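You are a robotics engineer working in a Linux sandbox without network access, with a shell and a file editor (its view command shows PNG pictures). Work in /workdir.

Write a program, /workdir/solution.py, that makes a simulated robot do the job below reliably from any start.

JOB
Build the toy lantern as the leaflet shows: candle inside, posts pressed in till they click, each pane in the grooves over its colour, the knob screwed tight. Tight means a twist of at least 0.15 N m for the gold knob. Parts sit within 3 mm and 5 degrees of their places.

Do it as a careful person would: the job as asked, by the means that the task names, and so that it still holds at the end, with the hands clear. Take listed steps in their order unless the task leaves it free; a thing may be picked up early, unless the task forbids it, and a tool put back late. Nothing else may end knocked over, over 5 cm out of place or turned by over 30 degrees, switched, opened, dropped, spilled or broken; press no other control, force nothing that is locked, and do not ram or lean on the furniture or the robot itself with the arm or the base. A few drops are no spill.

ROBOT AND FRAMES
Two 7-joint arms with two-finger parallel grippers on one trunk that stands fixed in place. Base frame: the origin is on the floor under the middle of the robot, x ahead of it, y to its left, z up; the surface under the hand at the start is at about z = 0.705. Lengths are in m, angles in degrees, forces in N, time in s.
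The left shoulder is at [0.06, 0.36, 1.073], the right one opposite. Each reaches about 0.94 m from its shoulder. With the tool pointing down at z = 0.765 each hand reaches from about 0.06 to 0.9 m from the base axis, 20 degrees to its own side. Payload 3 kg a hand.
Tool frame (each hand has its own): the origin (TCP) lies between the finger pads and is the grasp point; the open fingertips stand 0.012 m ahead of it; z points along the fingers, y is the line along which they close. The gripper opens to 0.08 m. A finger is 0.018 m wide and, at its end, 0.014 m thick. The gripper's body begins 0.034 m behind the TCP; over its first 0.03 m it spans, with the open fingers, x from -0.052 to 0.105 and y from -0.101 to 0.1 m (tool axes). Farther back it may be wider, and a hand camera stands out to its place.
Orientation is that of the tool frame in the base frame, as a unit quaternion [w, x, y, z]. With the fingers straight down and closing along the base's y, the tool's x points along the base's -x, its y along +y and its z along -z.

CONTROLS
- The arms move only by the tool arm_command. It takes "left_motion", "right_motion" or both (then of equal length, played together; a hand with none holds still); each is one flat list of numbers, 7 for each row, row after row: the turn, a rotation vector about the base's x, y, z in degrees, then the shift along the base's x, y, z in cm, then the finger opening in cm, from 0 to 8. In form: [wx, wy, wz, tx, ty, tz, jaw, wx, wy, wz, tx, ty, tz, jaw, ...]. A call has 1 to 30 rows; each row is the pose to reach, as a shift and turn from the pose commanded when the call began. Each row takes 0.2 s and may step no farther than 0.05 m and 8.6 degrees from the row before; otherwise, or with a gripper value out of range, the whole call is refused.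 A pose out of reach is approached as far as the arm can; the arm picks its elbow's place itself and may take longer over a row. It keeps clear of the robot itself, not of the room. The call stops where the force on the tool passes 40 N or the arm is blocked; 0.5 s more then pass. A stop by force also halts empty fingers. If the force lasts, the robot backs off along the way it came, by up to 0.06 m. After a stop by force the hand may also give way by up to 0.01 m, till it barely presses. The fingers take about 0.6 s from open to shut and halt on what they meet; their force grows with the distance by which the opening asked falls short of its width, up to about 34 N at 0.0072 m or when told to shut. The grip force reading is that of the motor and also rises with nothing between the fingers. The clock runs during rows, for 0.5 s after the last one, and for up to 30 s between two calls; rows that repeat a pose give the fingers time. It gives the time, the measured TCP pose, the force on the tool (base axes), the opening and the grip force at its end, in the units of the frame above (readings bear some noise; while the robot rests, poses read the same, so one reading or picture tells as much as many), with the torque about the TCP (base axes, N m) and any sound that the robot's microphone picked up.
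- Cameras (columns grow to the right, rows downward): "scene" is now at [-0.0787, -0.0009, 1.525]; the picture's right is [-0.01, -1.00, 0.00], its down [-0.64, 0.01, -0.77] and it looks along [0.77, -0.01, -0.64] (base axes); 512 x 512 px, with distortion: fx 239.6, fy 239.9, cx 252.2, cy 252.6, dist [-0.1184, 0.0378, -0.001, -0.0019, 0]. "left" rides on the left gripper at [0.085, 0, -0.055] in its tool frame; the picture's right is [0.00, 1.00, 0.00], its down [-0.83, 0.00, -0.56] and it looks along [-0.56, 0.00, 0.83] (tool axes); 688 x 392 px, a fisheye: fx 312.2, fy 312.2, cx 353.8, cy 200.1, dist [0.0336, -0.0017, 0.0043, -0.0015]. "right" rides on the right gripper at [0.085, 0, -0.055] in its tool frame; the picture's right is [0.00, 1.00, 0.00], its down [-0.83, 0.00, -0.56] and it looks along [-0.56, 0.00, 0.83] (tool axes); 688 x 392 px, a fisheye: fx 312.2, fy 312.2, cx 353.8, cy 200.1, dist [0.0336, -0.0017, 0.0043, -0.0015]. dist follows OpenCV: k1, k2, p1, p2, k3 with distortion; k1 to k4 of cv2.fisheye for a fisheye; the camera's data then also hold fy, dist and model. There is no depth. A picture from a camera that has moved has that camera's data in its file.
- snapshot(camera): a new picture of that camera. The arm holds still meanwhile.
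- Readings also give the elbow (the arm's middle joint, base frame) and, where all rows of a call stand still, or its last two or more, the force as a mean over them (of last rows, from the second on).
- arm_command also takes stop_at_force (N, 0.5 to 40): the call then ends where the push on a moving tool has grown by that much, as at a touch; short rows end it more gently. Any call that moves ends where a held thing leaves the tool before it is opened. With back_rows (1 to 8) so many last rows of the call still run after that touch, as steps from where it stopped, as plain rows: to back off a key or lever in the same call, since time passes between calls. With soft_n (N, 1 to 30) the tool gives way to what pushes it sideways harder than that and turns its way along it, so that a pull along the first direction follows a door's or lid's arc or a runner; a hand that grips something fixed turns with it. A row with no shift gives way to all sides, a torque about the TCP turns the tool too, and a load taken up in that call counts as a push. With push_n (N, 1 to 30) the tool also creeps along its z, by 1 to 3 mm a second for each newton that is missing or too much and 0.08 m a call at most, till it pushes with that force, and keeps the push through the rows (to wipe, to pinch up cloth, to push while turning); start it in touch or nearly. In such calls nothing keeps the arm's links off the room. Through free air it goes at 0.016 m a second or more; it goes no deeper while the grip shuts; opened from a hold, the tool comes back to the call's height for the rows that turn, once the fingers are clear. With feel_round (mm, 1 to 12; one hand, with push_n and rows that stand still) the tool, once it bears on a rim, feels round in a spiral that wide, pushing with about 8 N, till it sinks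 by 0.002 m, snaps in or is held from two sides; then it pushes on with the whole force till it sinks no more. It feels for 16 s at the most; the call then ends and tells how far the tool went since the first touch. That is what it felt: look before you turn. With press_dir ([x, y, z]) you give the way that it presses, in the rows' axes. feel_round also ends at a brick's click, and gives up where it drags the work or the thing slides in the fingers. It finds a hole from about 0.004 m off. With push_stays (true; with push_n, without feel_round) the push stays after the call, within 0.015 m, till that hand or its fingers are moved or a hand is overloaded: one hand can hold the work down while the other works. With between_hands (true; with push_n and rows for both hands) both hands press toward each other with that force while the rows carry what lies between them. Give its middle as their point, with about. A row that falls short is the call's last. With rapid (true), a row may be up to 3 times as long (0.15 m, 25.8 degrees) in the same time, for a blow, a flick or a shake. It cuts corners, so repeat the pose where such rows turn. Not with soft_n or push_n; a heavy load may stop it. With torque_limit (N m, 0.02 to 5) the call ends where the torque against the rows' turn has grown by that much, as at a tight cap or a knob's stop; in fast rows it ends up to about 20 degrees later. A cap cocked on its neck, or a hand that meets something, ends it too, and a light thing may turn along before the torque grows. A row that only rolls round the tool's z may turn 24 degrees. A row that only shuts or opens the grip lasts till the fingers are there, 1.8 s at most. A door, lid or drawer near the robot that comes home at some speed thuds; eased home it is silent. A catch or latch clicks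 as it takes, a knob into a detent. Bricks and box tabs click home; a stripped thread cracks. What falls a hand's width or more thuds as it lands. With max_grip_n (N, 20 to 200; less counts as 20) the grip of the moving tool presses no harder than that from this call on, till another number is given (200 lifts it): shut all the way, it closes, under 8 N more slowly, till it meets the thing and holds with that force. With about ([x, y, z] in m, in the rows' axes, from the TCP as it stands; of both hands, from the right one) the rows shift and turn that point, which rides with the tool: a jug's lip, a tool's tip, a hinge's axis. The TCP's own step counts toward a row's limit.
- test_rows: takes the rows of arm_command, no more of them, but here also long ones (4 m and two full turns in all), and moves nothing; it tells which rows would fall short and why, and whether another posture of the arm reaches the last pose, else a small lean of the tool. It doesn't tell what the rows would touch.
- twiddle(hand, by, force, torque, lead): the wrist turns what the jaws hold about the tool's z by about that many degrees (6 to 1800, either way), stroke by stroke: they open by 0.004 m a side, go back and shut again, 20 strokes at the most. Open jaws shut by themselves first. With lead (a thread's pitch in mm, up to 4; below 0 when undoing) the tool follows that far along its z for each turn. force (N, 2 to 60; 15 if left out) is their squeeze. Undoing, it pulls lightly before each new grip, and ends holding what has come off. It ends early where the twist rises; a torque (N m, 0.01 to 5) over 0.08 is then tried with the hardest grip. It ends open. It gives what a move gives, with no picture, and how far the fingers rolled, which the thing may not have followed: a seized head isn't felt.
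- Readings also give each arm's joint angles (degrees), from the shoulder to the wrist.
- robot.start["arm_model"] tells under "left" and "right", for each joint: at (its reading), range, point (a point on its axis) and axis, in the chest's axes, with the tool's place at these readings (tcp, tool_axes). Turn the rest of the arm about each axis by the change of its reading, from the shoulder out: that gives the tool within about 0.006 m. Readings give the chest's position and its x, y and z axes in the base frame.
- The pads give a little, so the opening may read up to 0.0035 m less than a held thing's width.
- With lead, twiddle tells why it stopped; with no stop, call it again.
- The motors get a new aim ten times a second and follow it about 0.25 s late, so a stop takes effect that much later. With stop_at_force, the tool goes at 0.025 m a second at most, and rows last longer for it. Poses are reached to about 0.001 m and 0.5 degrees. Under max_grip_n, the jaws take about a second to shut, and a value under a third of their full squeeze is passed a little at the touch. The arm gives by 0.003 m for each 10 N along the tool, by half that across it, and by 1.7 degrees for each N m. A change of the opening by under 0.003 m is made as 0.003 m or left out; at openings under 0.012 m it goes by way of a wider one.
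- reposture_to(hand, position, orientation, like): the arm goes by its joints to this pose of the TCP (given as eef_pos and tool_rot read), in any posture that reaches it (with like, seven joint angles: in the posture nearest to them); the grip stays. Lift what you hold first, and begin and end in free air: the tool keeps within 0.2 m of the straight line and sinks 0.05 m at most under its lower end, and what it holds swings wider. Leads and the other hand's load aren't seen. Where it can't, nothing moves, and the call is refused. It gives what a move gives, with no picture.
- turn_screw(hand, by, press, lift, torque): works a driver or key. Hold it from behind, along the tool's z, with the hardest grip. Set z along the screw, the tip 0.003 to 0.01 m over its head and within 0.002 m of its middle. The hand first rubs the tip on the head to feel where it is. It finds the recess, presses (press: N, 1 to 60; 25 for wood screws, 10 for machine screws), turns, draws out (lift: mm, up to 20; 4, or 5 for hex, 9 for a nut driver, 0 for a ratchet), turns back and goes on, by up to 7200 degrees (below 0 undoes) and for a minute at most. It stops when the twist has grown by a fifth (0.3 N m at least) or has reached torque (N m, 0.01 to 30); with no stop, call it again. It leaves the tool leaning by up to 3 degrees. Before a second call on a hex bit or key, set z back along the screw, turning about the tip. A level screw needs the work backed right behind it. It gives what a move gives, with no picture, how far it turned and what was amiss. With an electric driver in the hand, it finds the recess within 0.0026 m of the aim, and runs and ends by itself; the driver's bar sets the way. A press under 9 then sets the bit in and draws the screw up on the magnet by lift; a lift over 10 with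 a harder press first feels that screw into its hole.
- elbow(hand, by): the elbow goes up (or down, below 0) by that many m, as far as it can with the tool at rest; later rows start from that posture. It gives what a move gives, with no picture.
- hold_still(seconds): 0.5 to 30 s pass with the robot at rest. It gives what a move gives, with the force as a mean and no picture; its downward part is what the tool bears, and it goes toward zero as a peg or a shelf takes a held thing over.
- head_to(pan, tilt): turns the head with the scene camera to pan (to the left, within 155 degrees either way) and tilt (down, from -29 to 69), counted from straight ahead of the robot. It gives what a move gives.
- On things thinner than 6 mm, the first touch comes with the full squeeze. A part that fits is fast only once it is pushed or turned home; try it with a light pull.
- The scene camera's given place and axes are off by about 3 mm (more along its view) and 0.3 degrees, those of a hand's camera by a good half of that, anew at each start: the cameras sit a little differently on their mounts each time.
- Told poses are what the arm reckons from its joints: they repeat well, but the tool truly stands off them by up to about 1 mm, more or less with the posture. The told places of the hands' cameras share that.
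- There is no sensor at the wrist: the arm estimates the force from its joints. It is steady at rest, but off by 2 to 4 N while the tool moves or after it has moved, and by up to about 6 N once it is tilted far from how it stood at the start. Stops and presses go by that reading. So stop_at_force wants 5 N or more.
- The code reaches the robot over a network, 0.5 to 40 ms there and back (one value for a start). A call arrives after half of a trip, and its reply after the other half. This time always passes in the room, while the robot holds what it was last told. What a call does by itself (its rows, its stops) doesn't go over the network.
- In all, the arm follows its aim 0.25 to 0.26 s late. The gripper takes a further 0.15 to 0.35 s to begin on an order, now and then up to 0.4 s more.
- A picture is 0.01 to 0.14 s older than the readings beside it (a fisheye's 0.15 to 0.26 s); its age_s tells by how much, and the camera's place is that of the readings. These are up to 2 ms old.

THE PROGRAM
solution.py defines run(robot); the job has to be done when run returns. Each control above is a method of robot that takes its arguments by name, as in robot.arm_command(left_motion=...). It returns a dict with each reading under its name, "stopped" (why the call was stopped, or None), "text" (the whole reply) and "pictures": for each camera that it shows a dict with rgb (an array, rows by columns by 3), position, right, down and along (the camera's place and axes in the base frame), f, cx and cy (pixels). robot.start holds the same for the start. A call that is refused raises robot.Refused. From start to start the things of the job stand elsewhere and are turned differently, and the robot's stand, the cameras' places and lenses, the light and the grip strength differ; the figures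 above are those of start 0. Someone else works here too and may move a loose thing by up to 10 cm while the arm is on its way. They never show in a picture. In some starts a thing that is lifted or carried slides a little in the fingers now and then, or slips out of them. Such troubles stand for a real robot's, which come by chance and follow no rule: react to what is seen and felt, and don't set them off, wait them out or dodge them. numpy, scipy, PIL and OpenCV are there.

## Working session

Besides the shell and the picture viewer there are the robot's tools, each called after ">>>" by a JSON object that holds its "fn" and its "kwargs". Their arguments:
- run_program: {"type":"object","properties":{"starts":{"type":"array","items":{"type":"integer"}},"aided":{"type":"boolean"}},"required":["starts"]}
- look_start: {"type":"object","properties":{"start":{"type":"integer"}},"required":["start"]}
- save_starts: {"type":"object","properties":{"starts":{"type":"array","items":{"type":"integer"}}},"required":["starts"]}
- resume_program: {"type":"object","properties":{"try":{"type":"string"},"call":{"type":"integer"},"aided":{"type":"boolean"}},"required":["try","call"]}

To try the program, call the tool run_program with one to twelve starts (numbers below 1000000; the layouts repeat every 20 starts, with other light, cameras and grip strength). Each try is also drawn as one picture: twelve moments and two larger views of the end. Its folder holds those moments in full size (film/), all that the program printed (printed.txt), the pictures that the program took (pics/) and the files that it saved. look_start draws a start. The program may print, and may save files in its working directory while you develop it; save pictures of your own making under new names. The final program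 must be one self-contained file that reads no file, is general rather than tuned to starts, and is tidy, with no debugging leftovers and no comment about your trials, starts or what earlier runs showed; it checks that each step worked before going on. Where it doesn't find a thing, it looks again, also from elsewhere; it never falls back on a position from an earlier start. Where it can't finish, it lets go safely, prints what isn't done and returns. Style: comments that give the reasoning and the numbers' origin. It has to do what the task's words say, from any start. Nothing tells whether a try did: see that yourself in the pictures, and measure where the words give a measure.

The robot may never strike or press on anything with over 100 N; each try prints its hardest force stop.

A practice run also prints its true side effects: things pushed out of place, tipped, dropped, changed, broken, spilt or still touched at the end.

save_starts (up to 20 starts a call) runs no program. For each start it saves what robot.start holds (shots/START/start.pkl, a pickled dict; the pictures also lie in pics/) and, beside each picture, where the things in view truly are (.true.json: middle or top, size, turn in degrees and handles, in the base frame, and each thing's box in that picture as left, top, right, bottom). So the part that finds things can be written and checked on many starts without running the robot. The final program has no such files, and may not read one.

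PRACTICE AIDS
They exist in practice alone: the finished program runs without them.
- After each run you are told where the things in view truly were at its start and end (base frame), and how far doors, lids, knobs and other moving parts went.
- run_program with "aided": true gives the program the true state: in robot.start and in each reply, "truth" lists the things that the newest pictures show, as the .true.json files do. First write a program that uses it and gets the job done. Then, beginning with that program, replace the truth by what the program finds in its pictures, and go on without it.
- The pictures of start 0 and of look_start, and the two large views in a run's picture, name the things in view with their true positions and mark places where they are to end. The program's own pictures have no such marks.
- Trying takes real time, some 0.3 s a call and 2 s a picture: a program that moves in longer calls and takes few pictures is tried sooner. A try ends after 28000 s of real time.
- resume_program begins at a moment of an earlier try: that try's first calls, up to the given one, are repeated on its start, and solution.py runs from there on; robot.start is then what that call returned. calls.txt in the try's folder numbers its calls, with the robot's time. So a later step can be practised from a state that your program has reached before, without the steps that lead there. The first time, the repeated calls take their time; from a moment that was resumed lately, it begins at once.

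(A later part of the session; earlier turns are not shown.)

```bash
cd /workdir && wc -l src/* && cat dev/build.sh
```

```text
  414 src/a_geom.py
   85 src/b_parts.py
  258 src/c_hand.py
  315 src/d_scene.py
  567 src/e_job.py
 1639 total
#!/bin/bash
cd /workdir
if [ "$1" = final ]; then cat src/*.py > solution.py; else cat src/*.py dev/hooks.py $1 > solution.py; fi
python3 -m py_compile solution.py
```

```bash
cd /workdir && cat src/a_geom.py
```

```text
import contextlib
import functools
import itertools
from collections import Counter

import cv2
import numpy as np
from scipy.spatial import ConvexHull
from scipy.spatial.transform import Rotation

MM = 0.001
UP = np.array([0.0, 0.0, 1.0])
DOWN = np.diag([-1.0, 1.0, -1.0])  # the tool's axes with the fingers down, closing along y
TABLE_Z = 0.705
WOOD = (0.13, 0.36)  # log ratios red/green and green/blue of table and trays, against the gripper's grey
CAMERA_IN_TOOL = np.array([0.085, 0.0, -0.055])


# ---------------------------------------------------------------- poses (4 x 4 matrices)

def turn(x=0.0, y=0.0, z=0.0):
    """Rotation matrix of a rotation vector given in degrees."""
    return cv2.Rodrigues(np.radians([x, y, z]).astype(float))[0]


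def turn_of(rotation):
    """Rotation vector, in degrees, of a rotation matrix."""
    return Rotation.from_matrix(rotation).as_rotvec(degrees=True)


def pose(position=(0, 0, 0), rotation=np.eye(3)):
    matrix = np.eye(4)
    matrix[:3, :3] = rotation
    matrix[:3, 3] = position
    return matrix


def nudge(six):
    """Pose of three shifts (m) and three turns (degrees)."""
    return pose(six[:3], turn(*six[3:]))


def inverse(matrix):
    return pose(-matrix[:3, :3].T @ matrix[:3, 3], matrix[:3, :3].T)


def carry(matrix, points):
    return np.asarray(points, float) @ matrix[:3, :3].T + matrix[:3, 3]


def shifted(matrix, shift):
    """The pose moved along the base's axes."""
    return pose(matrix[:3, 3] + shift, matrix[:3, :3])


def yaw_of(matrix):
    return np.degrees(np.arctan2(matrix[1, 0], matrix[0, 0]))


def tilt_of(matrix):
    return np.degrees(np.arccos(np.clip(matrix[2, 2], -1, 1)))


def apart(one, other):
    """The distance between two poses, seen from above."""
    return np.linalg.norm((one - other)[:2, 3])


def alike(one, other, distance, degrees=np.inf):
    change = inverse(one) @ other
    return np.linalg.norm(change[:3, 3]) < distance and np.linalg.norm(turn_of(change[:3, :3])) < degrees


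def wrap(angle, period=360.0):
    return (angle + period / 2) % period - period / 2


def unit(vector):
    vector = np.asarray(vector, float)
    return vector / (np.linalg.norm(vector, axis=-1, keepdims=True) + 1e-12)


# ---------------------------------------------------------------- shapes

class Piece:
    """A convex piece of one colour, from its corner points in mm."""

    def __init__(self, colour, points):
        self.colour = colour
        self.points = np.asarray(points, float) * MM
        self.faces = np.unique(ConvexHull(self.points).equations.round(9), axis=0)

    def distance(self, points):
        """How far points lie outside the piece (below 0: inside); too short off its corners."""
        return (points @ self.faces[:, :3].T + self.faces[:, 3]).max(axis=-1)

    def blocks(self, eye, points, margin, beyond):
        """Which sight lines from eye to points pass through the piece, grown by margin.

        With beyond, a hit behind the point counts too."""
        normals = self.faces[:, :3]
        slack = margin - self.faces[:, 3] - normals @ eye
        rate = (points - eye) @ normals.T
        reach = slack / np.where(np.abs(rate) < 1e-12, 1e-12, rate)
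        enter = np.where(rate < 0, reach, 0).max(axis=1)
        leave = np.where(rate >= 0, reach, np.inf).min(axis=1)
        return (enter < leave) & (beyond | (enter < 1))


def box(colour, xs, ys, zs):
    return Piece(colour, [(x, y, z) for x in xs for y in ys for z in zs])


def lathe(colour, *rings):
    """A round piece through the given (radius, height) rings."""
    angles = np.linspace(0, 2 * np.pi, 32, endpoint=False)
    return Piece(colour, [(r * np.cos(a), r * np.sin(a), z) for r, z in rings for a in angles])


def fingers(opening):
    """Both fingers and the gripper's body in the tool frame, as things that hide the view."""
    pieces = [box("hand", (-52, 45), (-101, 101), (-64, -34))]
    for side in (-1, 1):
        y = opening / MM / 2
        pieces.append(box("hand", (-10, 10), (side * (y - 1), side * (y + 15)), (-12, 12.5)))
        pieces.append(Piece("hand", [(x, side * (y + dy), z) for x in (-12, 12) for dy, z in
                                     ((5, -8), (16, -2), (22, -36), (48, -36), (42, -20))]))
    return pieces


# ---------------------------------------------------------------- pictures

def ramp(value, low, high):
    return np.clip((value - low) / (high - low), 0, 1)


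class View:
    """One picture of a hand's camera, with the lens and the camera's told place."""

    def __init__(self, picture, opening, mount):
        axes = np.array([picture["right"], picture["down"], picture["along"]], float).T
        self.told = pose(picture["position"], Rotation.from_matrix(axes).as_matrix())
        self.focal = np.array([picture["f"], picture["fy"]], float)
        self.centre = np.array([picture["cx"], picture["cy"]], float)
        self.lens = np.array(picture["dist"], float)
        self.set_mount(mount)
        self.tool = self.told @ inverse(TOLD_MOUNT)
        self.hand = [(piece, self.tool) for piece in fingers(opening)]
        # The gripper's grey body fills the two lower corners of every picture: dividing by it
        # takes out exposure and colour cast.
        rgb = picture["rgb"].astype(np.float32) + 2
        grey = np.median(np.concatenate([rgb[-14:-2, 30:70], rgb[-14:-2, -58:-28]], 1), (0, 1))
        self.rgb = cv2.GaussianBlur(rgb / grey.astype(np.float32), (0, 0), 0.6)
        self.rgb *= self.tint()
        self.masks = {}

    def tint(self):
        """The factors that give the table's wood its usual colour: a window's light may fall on it
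        and not on the gripper."""
        steps = np.linspace(-0.25, 0.25, 41)
        points = np.dstack(np.meshgrid(self.eye[0] + steps, self.eye[1] + steps, [TABLE_Z])).reshape(-1, 3)
        pixels = self.project(points)
        logs = np.log(sample(self.rgb, pixels[None])[0][self.within(pixels) & ~self.hidden(points, ())])
        off = -np.diff(logs, axis=1) - WOOD
        off = off[(np.linalg.norm(off, axis=1) < 0.3) & (logs.max(axis=1) > -1.1)]
        red, blue = np.median(off, axis=0) if len(off) > 50 else (0, 0)
        return np.exp([-red, 0, blue]).astype(np.float32)

    def set_mount(self, mount):
        self.camera = self.told @ nudge(mount)
        self.eye = self.camera[:3, 3]

    def mask(self, colour):
        """How much (0 to 1) each pixel is of this colour.

        The limits, in log ratios, run halfway between the wood and each paint."""
        if colour not in self.masks:
            logs = np.log(cv2.GaussianBlur(self.rgb, (0, 0), 0.7))
            rg, gb = logs[..., 0] - logs[..., 1], logs[..., 1] - logs[..., 2]
            light = logs.max(axis=2)
            lit = ramp(light, -1.7, -1.3)
            if colour == "red":
                mask = ramp(rg - 0.6 * gb, 0.12, 0.32) * lit
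            elif colour == "yellow":
                mask = ramp(gb, 0.58, 0.78) * ramp(rg, -0.15, 0) * ramp(rg, 0.75, 0.55) * lit
            elif colour == "green":
                mask = ramp(rg, -0.2, -0.45) * ramp(gb, 0.15, 0.35) * lit
            elif colour == "white":
                mask = ramp(gb + rg, 0.40, 0.27) * ramp(gb, -0.3, -0.15) * ramp(light, -1, -0.7)
            elif colour == "black":  # darker than all round it: shaded wood is as dark as a post's glossy side
                around = cv2.morphologyEx(light, cv2.MORPH_CLOSE, np.ones((61, 61)))
                mask = ramp(around - light, 0.2, 1.1) * ramp(np.hypot(rg, gb), 1.0, 0.75)
            else:  # a pane: red and yellow, the one printed on the other
                mask = np.maximum(self.mask("red"), ramp(gb + rg, 0.85, 1.05) * ramp(rg, -0.15, 0) * lit)
            self.masks[colour] = mask.astype(np.float32)
        return self.masks[colour]

    def project(self, points, camera=None):
        """Pixels of base-frame points (cv2.fisheye's model)."""
        camera = self.camera if camera is None else camera
        local = (np.asarray(points, float) - camera[:3, 3]) @ camera[:3, :3]
        radius = np.hypot(local[..., 0], local[..., 1]) + 1e-12
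        angle = np.minimum(np.arctan2(radius, local[..., 2]), 1.5)
        bent = angle * np.polyval([*self.lens[::-1], 1], angle ** 2)
        return local[..., :2] * (bent / radius)[..., None] * self.focal + self.centre

    def within(self, pixels, border=4):
        """Which pixels lie in the picture and inside the lens's dark rim (1.08 f from the middle)."""
        height, width = self.rgb.shape[:2]
        inside = (pixels > border).all(-1) & (pixels < np.array([width, height]) - 1 - border).all(-1)
        return inside & (np.linalg.norm((pixels - self.centre) / self.focal, axis=-1) < 1.08)

    def hidden(self, points, others, colour=None):
        """Which points are hidden by the hand or other pieces, or lie before their own colour."""
        result = np.zeros(len(points), bool)
        for piece, place in [*self.hand, *others]:
            back = inverse(place)
            same = piece.colour == colour
            result |= piece.blocks(carry(back, self.eye), carry(back, points), 0.5 * MM, same)
        return result


def sample(image, pixels):
    pixels = pixels.astype(np.float32)
    return cv2.remap(image, pixels[..., 0], pixels[..., 1], cv2.INTER_LINEAR,
                     borderMode=cv2.BORDER_REPLICATE)


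# The hand cameras look 34.17 degrees (0.5617 : 0.8273) off the tool's z, toward the fingers.
TOLD_MOUNT = pose(CAMERA_IN_TOOL, turn(y=-34.17) @ turn(z=90))


# ---------------------------------------------------------------- fitting shapes to pictures

def outline(view, piece, place, spacing=3.0):
    """Points on the piece's outline (own frame), their pixels and outward directions."""
    world = carry(place, piece.points)
    sight = unit(world - view.eye)
    ahead = unit(sight.mean(axis=0))
    across = unit(np.cross(ahead, view.camera[:3, 1]))
    flat = sight @ np.array([across, np.cross(ahead, across)]).T / np.maximum(sight @ ahead, 0.05)[:, None]
    ring = cv2.convexHull((flat * 1000).astype(np.float32), returnPoints=False)[:, 0]
    ring = np.append(ring, ring[0])
    along = np.append(0, np.cumsum(np.linalg.norm(np.diff(sight[ring], axis=0), axis=1)))
    stops = np.linspace(0, along[-1], int(np.clip(along[-1] * view.focal[0] / spacing, 12, 150)), endpoint=False)
    edge = np.searchsorted(along, stops, side="right") - 1
    share = ((stops - along[edge]) / np.diff(along)[edge])[:, None]
    start, end = piece.points[ring[edge]], piece.points[ring[edge + 1]]
    points = start + share * (end - start)
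    pixels = view.project(carry(place, points))
    tangent = unit(view.project(carry(place, points + 0.01 * (end - start))) - pixels)
    normal = tangent[:, ::-1] * [1, -1]
    inward = view.project(carry(place, points + 0.01 * (piece.points.mean(axis=0) - points))) - pixels
    normal *= -np.sign((normal * inward).sum(axis=1))[:, None]
    return points, pixels, normal


def match_edges(view, shape, place, reach, others):
    """For each visible outline point, the nearby pixel where its colour really ends."""
    found = []
    steps = np.arange(-reach - 3.5, reach + 3.6, 0.5)
    for piece in shape:
        if piece.colour is None:
            continue
        points, pixels, normal = outline(view, piece, place)
        rest = [(other, place) for other in shape if other is not piece]
        keep = view.within(pixels) & ~view.hidden(carry(place, points), [*rest, *others], piece.colour)
        if not keep.any():
            continue
        points, pixels, normal = points[keep], pixels[keep], normal[keep]
        line = pixels[:, None] + steps[:, None] * normal[:, None]
        side = (normal[:, ::-1] * [1, -1])[:, None]
        colours = sum(sample(view.rgb, line + k * side) for k in (-1, 0, 1)) / 3
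        inside = sample(view.mask(piece.colour), line)
        slope = np.linalg.norm(colours[:, 2:] - colours[:, :-2], axis=2)[:, 5:-5]
        own = np.maximum(inside[:, 1:-13], inside[:, 4:-10])
        beyond = np.minimum(inside[:, 10:-4], inside[:, 13:-1])
        peak = (slope[:, 1:-1] >= slope[:, :-2]) & (slope[:, 1:-1] > slope[:, 2:])
        change = np.maximum(own - beyond, 0)
        merit = peak * change * slope[:, 1:-1] * np.exp(-0.7 * (steps[7:-7] / reach) ** 2)
        rows, best = np.arange(len(points)), merit.argmax(axis=1)
        before, top, after = (slope[rows, best + k] for k in range(3))
        fine = np.clip(0.5 * (before - after) / np.minimum(before - 2 * top + after, -1e-9), -1, 1)
        offset = steps[7:-7][best] + 0.5 * fine
        good = (merit[rows, best] > 0) & (change[rows, best] > 0.3)
        found.append(np.column_stack([points, pixels + offset[:, None] * normal, normal, good]))
    return np.concatenate(found) if found else np.zeros((0, 8))


def misses(view, edges, place, camera=None):
    """Distances in pixels, across the outline, from the model's points to the edges found."""
    return ((view.project(carry(place, edges[:, :3]), camera) - edges[:, 3:5]) * edges[:, 5:7]).sum(axis=1)


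def robust_solve(residuals, x, spread, scale):
    """Gauss-Newton with Cauchy weights; spread is each unknown's expected size (0 fixes it).

    Neighbouring edge points err together, so each counts as if it were 1 px uncertain."""
    free = np.flatnonzero(spread)
    x = x.copy()
    for _ in range(4):
        now = residuals(x)
        slopes = np.column_stack([(residuals(x + 1e-3 * spread * (np.arange(len(x)) == k)) - now) * 1e3
                                  for k in free])
        weighted = slopes.T / (1 + (now / scale) ** 2)
        x[free] -= spread[free] * np.linalg.solve(weighted @ slopes + np.eye(len(free)),
                                                  weighted @ now + x[free] / spread[free])
    return x


def fit(shape, guess, views, spread, reaches=(12, 6, 3, 2), others=()):
    """Refine a pose on the pictures' edges. Returns it with the share of the outline that fits.

    spread: how far the guess may be off along (mm) and about (degrees) the part's own axes."""
    spread = np.array(spread, float) * [MM, MM, MM, 1, 1, 1]
    x = np.zeros(6)
    for reach in reaches:
        every = [match_edges(view, shape, guess @ nudge(x), reach, others) for view in views]
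        edges = [each[each[:, 7] > 0] for each in every]
        if sum(map(len, edges)) < 8:
            return guess, 0.0

        def residuals(six):
            place = guess @ nudge(six)
            return np.concatenate([misses(view, each, place) for view, each in zip(views, edges)])

        x = robust_solve(residuals, x, spread, reach / 4)
    return guess @ nudge(x), (np.abs(residuals(x)) < 1.2).sum() / sum(map(len, every))


# ---------------------------------------------------------------- searching

GRID = 4 * MM  # three to four pixels in the pictures taken from survey height
TABLE_CELLS = np.arange(0.20, 0.86, GRID), np.arange(-0.66, 0.70, GRID)


def sighted(view):
    """The pixels that show the room, not the gripper or the lens's rim."""
    height, width = view.rgb.shape[:2]
    free = view.within(np.dstack(np.meshgrid(np.arange(width), np.arange(height))), 1).astype(np.float32)
    for piece, place in view.hand:
        cv2.fillPoly(free, [outline(view, piece, place)[1].round().astype(np.int32)], 0)
    return free


def cast(views, colour, heights):
    """How much of this colour the views show, in the mean, in each cell over the table at these heights."""
    cells = np.dstack(np.meshgrid(*TABLE_CELLS, [0.0], indexing="ij")).reshape(*map(len, TABLE_CELLS), 3)
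    total, seen = np.zeros((2, *cells.shape[:2], len(heights)), np.float32)
    for view in views:
        clear = sighted(view)
        for level, height in enumerate(heights):
            pixels = view.project(cells + height * UP)
            weight = sample(clear, pixels)
            total[..., level] += weight * sample(view.mask(colour), pixels)
            seen[..., level] += weight
    return total / np.maximum(seen, 1)


def candidates(shape, views, height, rotations, count):
    """The poses at this height that look most like the shape, best first.

    The views' colours are cast onto level slices through the shape; a pose scores by how much
    more of the right colour lies inside the shape than in a band round it."""
    steps = np.arange(-24, 25) * GRID  # wide enough for the square roof's corners
    stencil = np.dstack(np.meshgrid(steps, steps, [0.0], indexing="ij")).reshape(49, 49, 3)
    scores = np.zeros((len(rotations), *map(len, TABLE_CELLS)), np.float32)
    colours = {piece.colour for piece in shape} - {None}
    for colour in colours:
        pieces = [piece for piece in shape if piece.colour == colour]
        tall = np.concatenate([piece.points for piece in pieces]) @ rotations[0][2]
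        levels = np.linspace(tall.min(), tall.max(), int(np.clip(np.ptp(tall) / (6 * MM), 1, 5)) + 2)[1:-1]
        slices = np.moveaxis(cast(views, colour, height + levels), 2, 0)
        for score, rotation in zip(scores, rotations):
            gap = np.array([np.min([piece.distance((stencil + level * UP) @ rotation) for piece in pieces], axis=0)
                            for level in levels])
            inside, band = gap < 1.5 * MM, (gap > 4 * MM) & (gap < 12 * MM)
            for picture, kernel in zip(slices, inside / inside.sum() - band / band.sum()):
                score += cv2.filter2D(picture, -1, kernel / len(colours), borderType=cv2.BORDER_CONSTANT)
    best, which = scores.max(axis=0), scores.argmax(axis=0)
    peaks = np.argwhere((best == cv2.dilate(best, np.ones((11, 11)))) & (best > 0.08))
    peaks = sorted(map(tuple, peaks), key=lambda peak: -best[peak])[:count]
    return [pose([TABLE_CELLS[0][i], TABLE_CELLS[1][j], height], rotations[which[i, j]]) for i, j in peaks]


def tumbled(piece, views, earlier, known, count):
    """Like candidates, for a block at any tilt and up to 0.14 m over the table.

    Only colour counts that the earlier views didn't show and that isn't one of the known pieces.
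    Of 2000 random turns one lies within about 8 degrees of the block's."""
    margin = 24  # cells, enough for half a pane's diagonal and its band
    now, before = (cast(each, piece.colour, TABLE_Z + GRID * np.arange(35)) ** 2 for each in (views, earlier))
    volume = np.pad(np.maximum(now - before, 0), margin)
    seeds = 2 * np.argwhere(cv2.blur(volume, (5, 5))[::2, ::2, ::2] > 0.15)
    centres = np.array([TABLE_CELLS[0][0], TABLE_CELLS[1][0], TABLE_Z]) + (seeds - margin) * GRID
    middle, half = piece.points.mean(axis=0), np.ptp(piece.points, axis=0) / 2
    random = np.random.default_rng(0)
    points = random.uniform(-1, 1, (4000, 3)) * (half + 12 * MM)
    points = points[(np.abs(points) > half - 10 * MM).sum(axis=1) > 1]  # near the edges: a print covers the middle
    gap = piece.distance(points + middle)
    points = np.concatenate([points[gap < 0][:50], points[gap > 6 * MM][:70]])
    weights = np.repeat([1 / 50, -1 / 70], [50, 70]).astype(np.float32)
    strides = np.array(volume.strides) // volume.itemsize
    rotations = Rotation.from_quat(random.normal(size=(2000, 4))).as_matrix()
    scores = np.array([volume.take((seeds @ strides)[:, None] + (points @ each.T / GRID).round().astype(int) @ strides)
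                       @ weights for each in rotations])
    best, which, places = scores.max(axis=0), scores.argmax(axis=0), []
    for other, place in known:
        best[other.distance(carry(inverse(place), centres)) < 3 * MM] = 0
    while len(places) < count and best.max(initial=0) > 0.08:
        seed = best.argmax()
        places.append(pose(centres[seed], rotations[which[seed]]) @ pose(-middle))
        best[np.linalg.norm(centres - centres[seed], axis=1) < 15 * MM] = 0
    return places
```

```bash
cd /workdir && cat src/b_parts.py src/c_hand.py
```

```text
# ---------------------------------------------------------------- the parts
# Sizes in mm, measured in calibrated close-up pictures. Each part's origin is the middle of the
# face that it stands on (the base's: of its top face), with z up.

TRAY_Z = TABLE_Z + 5 * MM
BASE_Z = TABLE_Z + 24 * MM
RACK_Z = TABLE_Z + 21 * MM
CORNERS = [(-1, -1), (1, -1), (1, 1), (-1, 1)]


class Kind:
    """A kind of part and how it is handled. Lengths are given in mm.

    period: the turn about z after which it looks the same (0: round); floors: heights that it may
    stand at; grasp: the TCP's height over its origin; width: between the shut fingers; lean: how far
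    the tool can lean against it without touching it elsewhere; entry: its height over its seat at
    which it meets its hole, groove or rod; short: how far over its seat it is let go."""

    def __init__(self, name, shape, period=0, floors=(TABLE_Z, TRAY_Z), grasp=0, width=0, lean=60, entry=0, short=0):
        self.name, self.shape, self.period, self.floors, self.lean = name, shape, period, floors, lean
        self.grasp, self.width, self.entry, self.short = grasp * MM, width * MM, entry * MM, short * MM
        self.points = np.concatenate([piece.points for piece in shape])
        self.top = self.points[:, 2].max()
        self.middle = pose(shape[0].points[:, 2].max() / 2 * UP)
        self.twins = (self,)  # the kinds of the same shape


BASE = Kind("base", [piece for s in (-1, 1) for piece in (box("red", (-30, 30), (s * 31, s * 53), (0, 0.01)),
                                                          box("yellow", (s * 31, s * 53), (-30, 30), (0, 0.01)))]
            + [box(None, (-60, 60), (-60, 60), (-24, -3)), lathe(None, (22.5, 0), (22.5, 6))],
            period=180, floors=(BASE_Z,))
CANDLE = Kind("candle", [lathe("white", (18, 0), (18, 28.5), (16.7, 29.7)),
                         lathe("yellow", (2.5, 30), (4.6, 35), (0.5, 48))], grasp=22, width=35.5, entry=6)
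POST = Kind("post", [box("black", (-8.8, 8.8), (-8.8, 8.8), (0.2, 99.8)), lathe(None, (3.5, 100), (3.5, 108)),
                     box(None, (-4.5, 4.5), (-4.5, 4.5), (-12, 0))],
            period=90, floors=(RACK_Z,), grasp=82, width=18, lean=45, entry=12)
RED_PANE, YELLOW_PANE = (Kind(colour + " pane", [box("pane", (-36.5, 36.5), (-2, 2), (0, 98))], period=180,
                              floors=(TRAY_Z,), grasp=80, width=4, lean=30, entry=100)
                         for colour in ("red", "yellow"))
ROOF = Kind("square roof", [Piece("red", [(a * r, b * r, z) for a, b in CORNERS for r, z in ((62, 0), (62, 10), (15, 30))]),
                            lathe("red", (15, 30), (15, 42)), lathe(None, (4, 42), (4, 97))],
            period=90, grasp=70, width=8, lean=30, entry=8)
# The rod's tip would meet the gripper before the bead is home: it slides the last 8 mm by itself.
BEAD = Kind("bead", [lathe("green", (12, 0), (14, 2), (14, 14), (12, 16))], grasp=16, width=27, entry=55, short=8)
ROUND_ROOF = Kind("round roof", [lathe("red", (38, 3), (12, 18)), lathe("red", (12, 18), (12, 28))],
                  grasp=32, width=23, lean=45, entry=39)
KNOB = Kind("knob", [lathe("yellow", (13.8, 0), (13.8, 14), (11, 19), (7.5, 21.5), (3, 23))],
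            grasp=14, width=27.5, entry=11)
PANES = RED_PANE.twins = YELLOW_PANE.twins = (RED_PANE, YELLOW_PANE)


def seat(x, y, z, yaw=0):
    return pose(np.array([x, y, z]) * MM, turn(z=yaw))


# The leaflet's steps in its order, each with the part's place on the base. The base's red fields
# lie at its y = 42 and -42 mm, the yellow ones at its x.
STEPS = [(CANDLE, seat(0, 0, 0)),
         *[(POST, seat(42 * a, 42 * b, 0)) for a, b in CORNERS],
         (RED_PANE, seat(0, 42, 0)), (RED_PANE, seat(0, -42, 0)),
         (YELLOW_PANE, seat(42, 0, 0, 90)), (YELLOW_PANE, seat(-42, 0, 0, 90)),
         (ROOF, seat(0, 0, 100)), (BEAD, seat(0, 0, 142)), (ROUND_ROOF, seat(0, 0, 158)), (KNOB, seat(0, 0, 186))]


def tray(middle):
    """The rim of a tray (300 x 270 mm, 17 mm high) round this middle."""
    x, y = middle
    return [box(None, (x + s * 130, x + s * 135), (y - 150, y + 150), (0, 17)) for s in (-1, 1)] + \
           [box(None, (x - 135, x + 135), (y + s * 145, y + s * 150), (0, 17)) for s in (-1, 1)]


# Each tray with its rack, from the middle of the row of parts that stands in it.
POST_TRAY = tray((-60, 0)) + [box(None, (-20, 20), (-118, 118), (0, 20))]
PANE_TRAY = tray((0, -80)) + [box(None, (x - 8, x + 8), (-32, 32), (0, 23)) for x in (-90, -30, 30, 90)]


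def moved(shape, place):
    """The shape's pieces, set at this pose."""
    return [Piece(piece.colour, carry(place, piece.points) / MM) for piece in shape]


def placed(shape, place):
    return [(piece, place) for piece in shape]


# ---------------------------------------------------------------- moving

class Slipped(Exception):
    """The part is no longer in the fingers of the hand that is named."""


class FellShort(Exception):
    """The arm could not get to where it was sent."""


# How far from the shoulder, seen from above, the wrist is at ease. Nearer, the elbow folds up to
# its stop (at 0.30 m) when the wrist passes shoulder height; at 0.79 m the arm is straight.
NEAREST, FARTHEST = 0.345, 0.765


class Hand:
    """One arm with its gripper and camera. Poses are the tool's, in the base frame."""

    def __init__(self, robot, name):
        self.robot, self.name = robot, name
        self.side = 1 if name == "left" else -1
        self.middle = -75 * self.side  # the yaw in the middle of the last joint's range
        self.mount = np.zeros(6)  # how the camera truly sits against its told place
        self.jaw = 0.08
        self.holds = None  # the grasp on the part in the fingers
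        self.grip = None  # that part's pose in the tool frame
        self.clicked = False  # whether a click was heard since this was last cleared
        self.avoided = []  # poses that didn't work out, each with the distance to keep from it
        self.twists = []  # every reading of the torque about the vertical
        self.take_in(robot.start)

    def take_in(self, reply):
        w, x, y, z = reply[self.name + "_tool_rot"]
        self.now = pose(reply[self.name + "_eef_pos"], Rotation.from_quat([x, y, z, w]).as_matrix())
        self.force = np.array(reply[self.name + "_ft_force"])
        self.twists.append(reply[self.name + "_torque"][2])
        self.width = reply[self.name + "_grip_width"]
        self.halted = bool(reply.get("stopped")) or "out of reach" in reply["text"]
        self.listen(reply)
        if self.holds and self.width < self.holds.width / 3:
            self.holds = None
            raise Slipped(self)

    def listen(self, reply):
        self.clicked |= "snap" in reply["text"] or "click" in reply["text"]

    def avoid(self, tool, distance=0.12):
        """Note a pose that was out of reach or blocked, so that others are preferred to it."""
        self.avoided.append((tool, distance))

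    def load(self):
        """The pieces of the part in the fingers, as (piece, pose)."""
        return placed(self.holds.kind.shape, self.now @ self.grip) if self.holds else []

    def yaw(self, tool):
        """The tool's turn about the vertical (0: camera toward the robot), without a jump
        within the last joint's range."""
        closing = tool[:3, 1]
        return self.middle + wrap(np.degrees(np.arctan2(-closing[0], closing[1])) - self.middle)

    def outward(self, tool, shoulder=1):
        """From the own shoulder (-1: the other) to the wrist, 0.21 m behind the TCP, seen from above."""
        return (carry(tool, -0.21 * UP) - [0.06, 0.36 * self.side * shoulder, 0]) * [1, 1, 0]

    def eased(self, tool, least=NEAREST, most=FARTHEST):
        """The pose, shifted toward the shoulder or away from it as far as the arm needs."""
        outward = self.outward(tool)
        distance = np.linalg.norm(outward)
        return shifted(tool, unit(outward) * (np.clip(distance, least, most) - distance))

    def play(self, poses, **options):
        """One arm_command through these poses, a row each. Pushes go straight down."""
        if "push_n" in options and tilt_of(self.now) < 178:
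            options["press_dir"] = [0, 0, -1]
        rows = []
        for each in poses:
            rows += [*turn_of(each[:3, :3] @ self.now[:3, :3].T),
                     *(100 * (each[:3, 3] - self.now[:3, 3])), 100 * self.jaw]
        motion = {self.name + "_motion": [round(float(value), 4) for value in rows]}
        self.take_in(self.robot.arm_command(**motion, **options))

    def line(self, start, end, step):
        """Poses from start to end, at most step and 8 degrees apart: straight, but round the shoulder."""
        swing = self.yaw(end) - self.yaw(start)
        lean = turn_of((turn(z=swing) @ start[:3, :3]).T @ end[:3, :3])
        least = min(NEAREST, *np.linalg.norm([self.outward(start), self.outward(end)], axis=1))
        for count in itertools.count(int((abs(swing) + np.linalg.norm(lean)) / 8) + 1):
            poses = [pose(start[:3, 3] + s * (end - start)[:3, 3], turn(z=s * swing) @ start[:3, :3] @ turn(*(s * lean)))
                     for s in np.linspace(0, 1, count + 1)]
            poses = [self.eased(each, least, np.inf) for each in poses]
            if np.linalg.norm(np.diff(poses, axis=0)[:, :3, 3], axis=1).max() <= step or count > 100:
                return poses[1:]

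    def go(self, *targets, step=0.04, rest=0, **options):
        """Through the targets, then so many rows at rest. Tells whether the tool got there."""
        poses = [each for start, end in zip((self.now, *targets), targets) for each in self.line(start, end, step)]
        poses += [targets[-1]] * rest
        # A call takes 30 rows, and its turns must stay well under 180 degrees.
        for chunk in np.array_split(np.array(poses), (len(poses) + 19) // 20):
            self.play(chunk, **options)
            if self.halted:
                return False
        return True

    def rise(self, height, **options):
        return self.go(shifted(self.now, height * UP), step=8 * MM, **options)

    def sink(self, target, force=5, **options):
        """Down to the target, slowly, unless the tool touches something. Tells whether it got there."""
        return self.go(target, step=(2 if force <= 5 else 5) * MM, stop_at_force=force, **options)

    def roll(self, degrees, step=23, **options):
        """Turn about the vertical on the spot. Returns how far the tool really turned."""
        start, left = self.yaw(self.now), degrees
        while abs(left) > 0.5:
            part = np.clip(left, -25 * step, 25 * step).clip(-160, 160)
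            shares = np.arange(1, np.ceil(abs(part) / step) + 1) / np.ceil(abs(part) / step)
            left -= part
            self.play([pose(self.now[:3, 3], turn(z=s * part) @ self.now[:3, :3]) for s in shares], **options)
            if self.halted:
                break
        return self.yaw(self.now) - start

    def set_jaw(self, opening):
        self.jaw = opening
        self.play([self.now])

    def look(self):
        reply = self.robot.snapshot(camera=self.name)
        self.listen(reply)
        view = View(reply["pictures"][self.name], self.width, self.mount)
        self.now = view.tool  # told ten times finer than in the readings
        return view


def tool_at(position, yaw, lean=0):
    """The tool pointing down, or leaning about its closing line (above 0: away from its camera)."""
    return pose(position, turn(z=yaw) @ turn(y=lean) @ DOWN)


def at_height(tool, z):
    return shifted(tool, (z - tool[2, 3]) * UP)


def backed(tool, z):
    """The tool drawn back along its own axis to this height, so that it keeps its target in view."""
    return shifted(tool, tool[:3, 2] * (z - tool[2, 3]) / tool[2, 2])


def drawn(tool, z):
    """The tool at this height, moved as steeply as it can be while a part slides between its fingers."""
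    way = UP - tool[2, 1] * tool[:3, 1]
    return shifted(tool, way * (z - tool[2, 3]) / way[2])


def calibrate(hand, views, base):
    """Find how the hand's camera really sits, from views of the base with the tool turned.

    The cameras sit about 2 mm and 0.2 degrees off; the base lies level on the table."""
    edges = []
    for view in views:
        place, _ = fit(BASE.shape, base, [view], (10, 10, 5, 1, 1, 5))
        found = match_edges(view, BASE.shape, place, 2, ())
        edges.append(found[found[:, 7] > 0])
    base = pose([*base[:2, 3], BASE_Z], turn(z=yaw_of(base)))

    def residuals(x):
        return np.concatenate([misses(view, each, base @ nudge(x[:6]), view.told @ nudge(x[6:]))
                               for view, each in zip(views, edges)])

    x = np.zeros(12)
    spread = np.array([10 * MM, 10 * MM, 0.7 * MM, 0.1, 0.1, 5, 2 * MM, 2 * MM, 2 * MM, 0.2, 0.2, 0.2])
    for scale in (5, 1, 0.5):
        x = robust_solve(residuals, x, spread, scale)
    hand.mount = x[6:]
    return base @ nudge(x[:6]), np.mean(np.abs(residuals(x)) < 1)


# ---------------------------------------------------------------- keeping clear

def hand_boxes(shut, opened):
    """Gripper, its motor, camera, wrist, and the fingers on their way between two openings, as x, y and z
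    ranges in mm (tool frame)."""
    boxes = [((-32, 32), (-102, 102), (-70, -34)), ((-54, -20), (-19, 19), (-85, -44)),
             ((30, 113), (-16, 16), (-85, -48)), ((-50, 50), (-50, 50), (-130, -110)),
             ((-88, 88), (-88, 88), (-190, -180))]
    inner, outer = shut / MM / 2, opened / MM / 2
    for side in (-1, 1):
        boxes += [((-10, 10), (side * inner, side * (outer + 14)), (-10, 12)),
                  ((-12, 12), (side * inner, side * (outer + 27)), (-34, -10))]
    return boxes


@functools.cache
def hand_points(shut, opened):
    """Points 7 mm apart throughout those boxes."""
    return MM * np.concatenate([np.stack(np.meshgrid(*[np.linspace(a, b, int(abs(b - a) / 7) + 2) for a, b in each]),
                                         axis=-1).reshape(-1, 3) for each in hand_boxes(shut, opened)])


class Relief:
    """How high things stand round a point of the table, in 2 mm cells."""

    def __init__(self, things, middle):
        self.corner = middle[:2] - 0.3
        self.heights = np.full((300, 300), TABLE_Z, np.float32)
        for piece, place in things:
            points = carry(place, piece.points)
            layer = np.zeros_like(self.heights)
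            cv2.fillConvexPoly(layer, cv2.convexHull(self.cells(points)), points[:, 2].max())
            np.maximum(self.heights, layer, out=self.heights)
        self.grown = {}

    def cells(self, points):
        return ((points[:, :2] - self.corner) / (2 * MM)).round().astype(np.int32)

    def touched(self, points, margin):
        """Which points would touch something if they were off sideways by so many mm."""
        if margin not in self.grown:
            disc = cv2.getStructuringElement(cv2.MORPH_ELLIPSE, (margin + 1, margin + 1))
            self.grown[margin] = cv2.dilate(self.heights, disc)
        columns, rows = self.cells(points).clip(0, 299).T
        return points[:, 2] < self.grown[margin][rows, columns] + 1.5 * MM

    def room(self, points):
        """How many mm (up to 16) the points may be off sideways and still clear everything."""
        return next((margin for margin in (16, 10, 6, 2) if not self.touched(points, margin).any()), 0)

    def way_out(self, points):
        """A level shift of 35 mm for a thing with these corners: past as little as can be, to where there is
        room round it, and else toward the middle of the table."""
        corners = points + 3 * MM * UP
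        points = np.concatenate([corners + share * (np.roll(corners, step, axis=0) - corners)
                                 for share in (0, 0.25, 0.5) for step in (1, 2, 4)])
        middle = unit([0.55, 0, 0] - points.mean(axis=0) * [1, 1, 0])

        def cost(way):
            return (sum(5 * self.touched(points + share * way, 0).mean() for share in (0.2, 0.4, 0.6, 0.8, 1))
                    + sum(self.touched(points + way, margin).mean() for margin in (10, 24)) - way @ middle)

        return min((35 * MM * turn(z=yaw)[:, 0] for yaw in range(0, 360, 15)), key=cost)


def trouble(hand, tool, grasp, relief, liked=None):
    """How awkward it is to sink to this pose from above, in degrees of wrist turn.

    Best is a pose with room round it, within easy reach, upright and near the yaw liked (else with
    the camera toward the robot)."""
    yaw = hand.yaw(tool)
    own, other = (np.linalg.norm(hand.outward(tool, shoulder)) for shoulder in (1, -1))
    crowding = {16: 0, 10: 60, 6: 160, 2: 400, 0: np.inf}[relief.room(carry(tool, hand_points(grasp.width, grasp.opening)))]
    strain = abs(yaw - (hand.middle / 3 if liked is None else liked)) + 1000 * (abs(yaw - hand.middle) > 150)
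    reach = 25 * max(NEAREST - min(own, other), own - FARTHEST, 0) / MM
    failed = any(alike(tool, at_height(each, tool[2, 3]), distance, 40) for each, distance in hand.avoided)
    lean = 180 - tilt_of(tool)
    return crowding + strain + reach + 10 * lean + lean ** 2 / 20 + 2000 * failed
```

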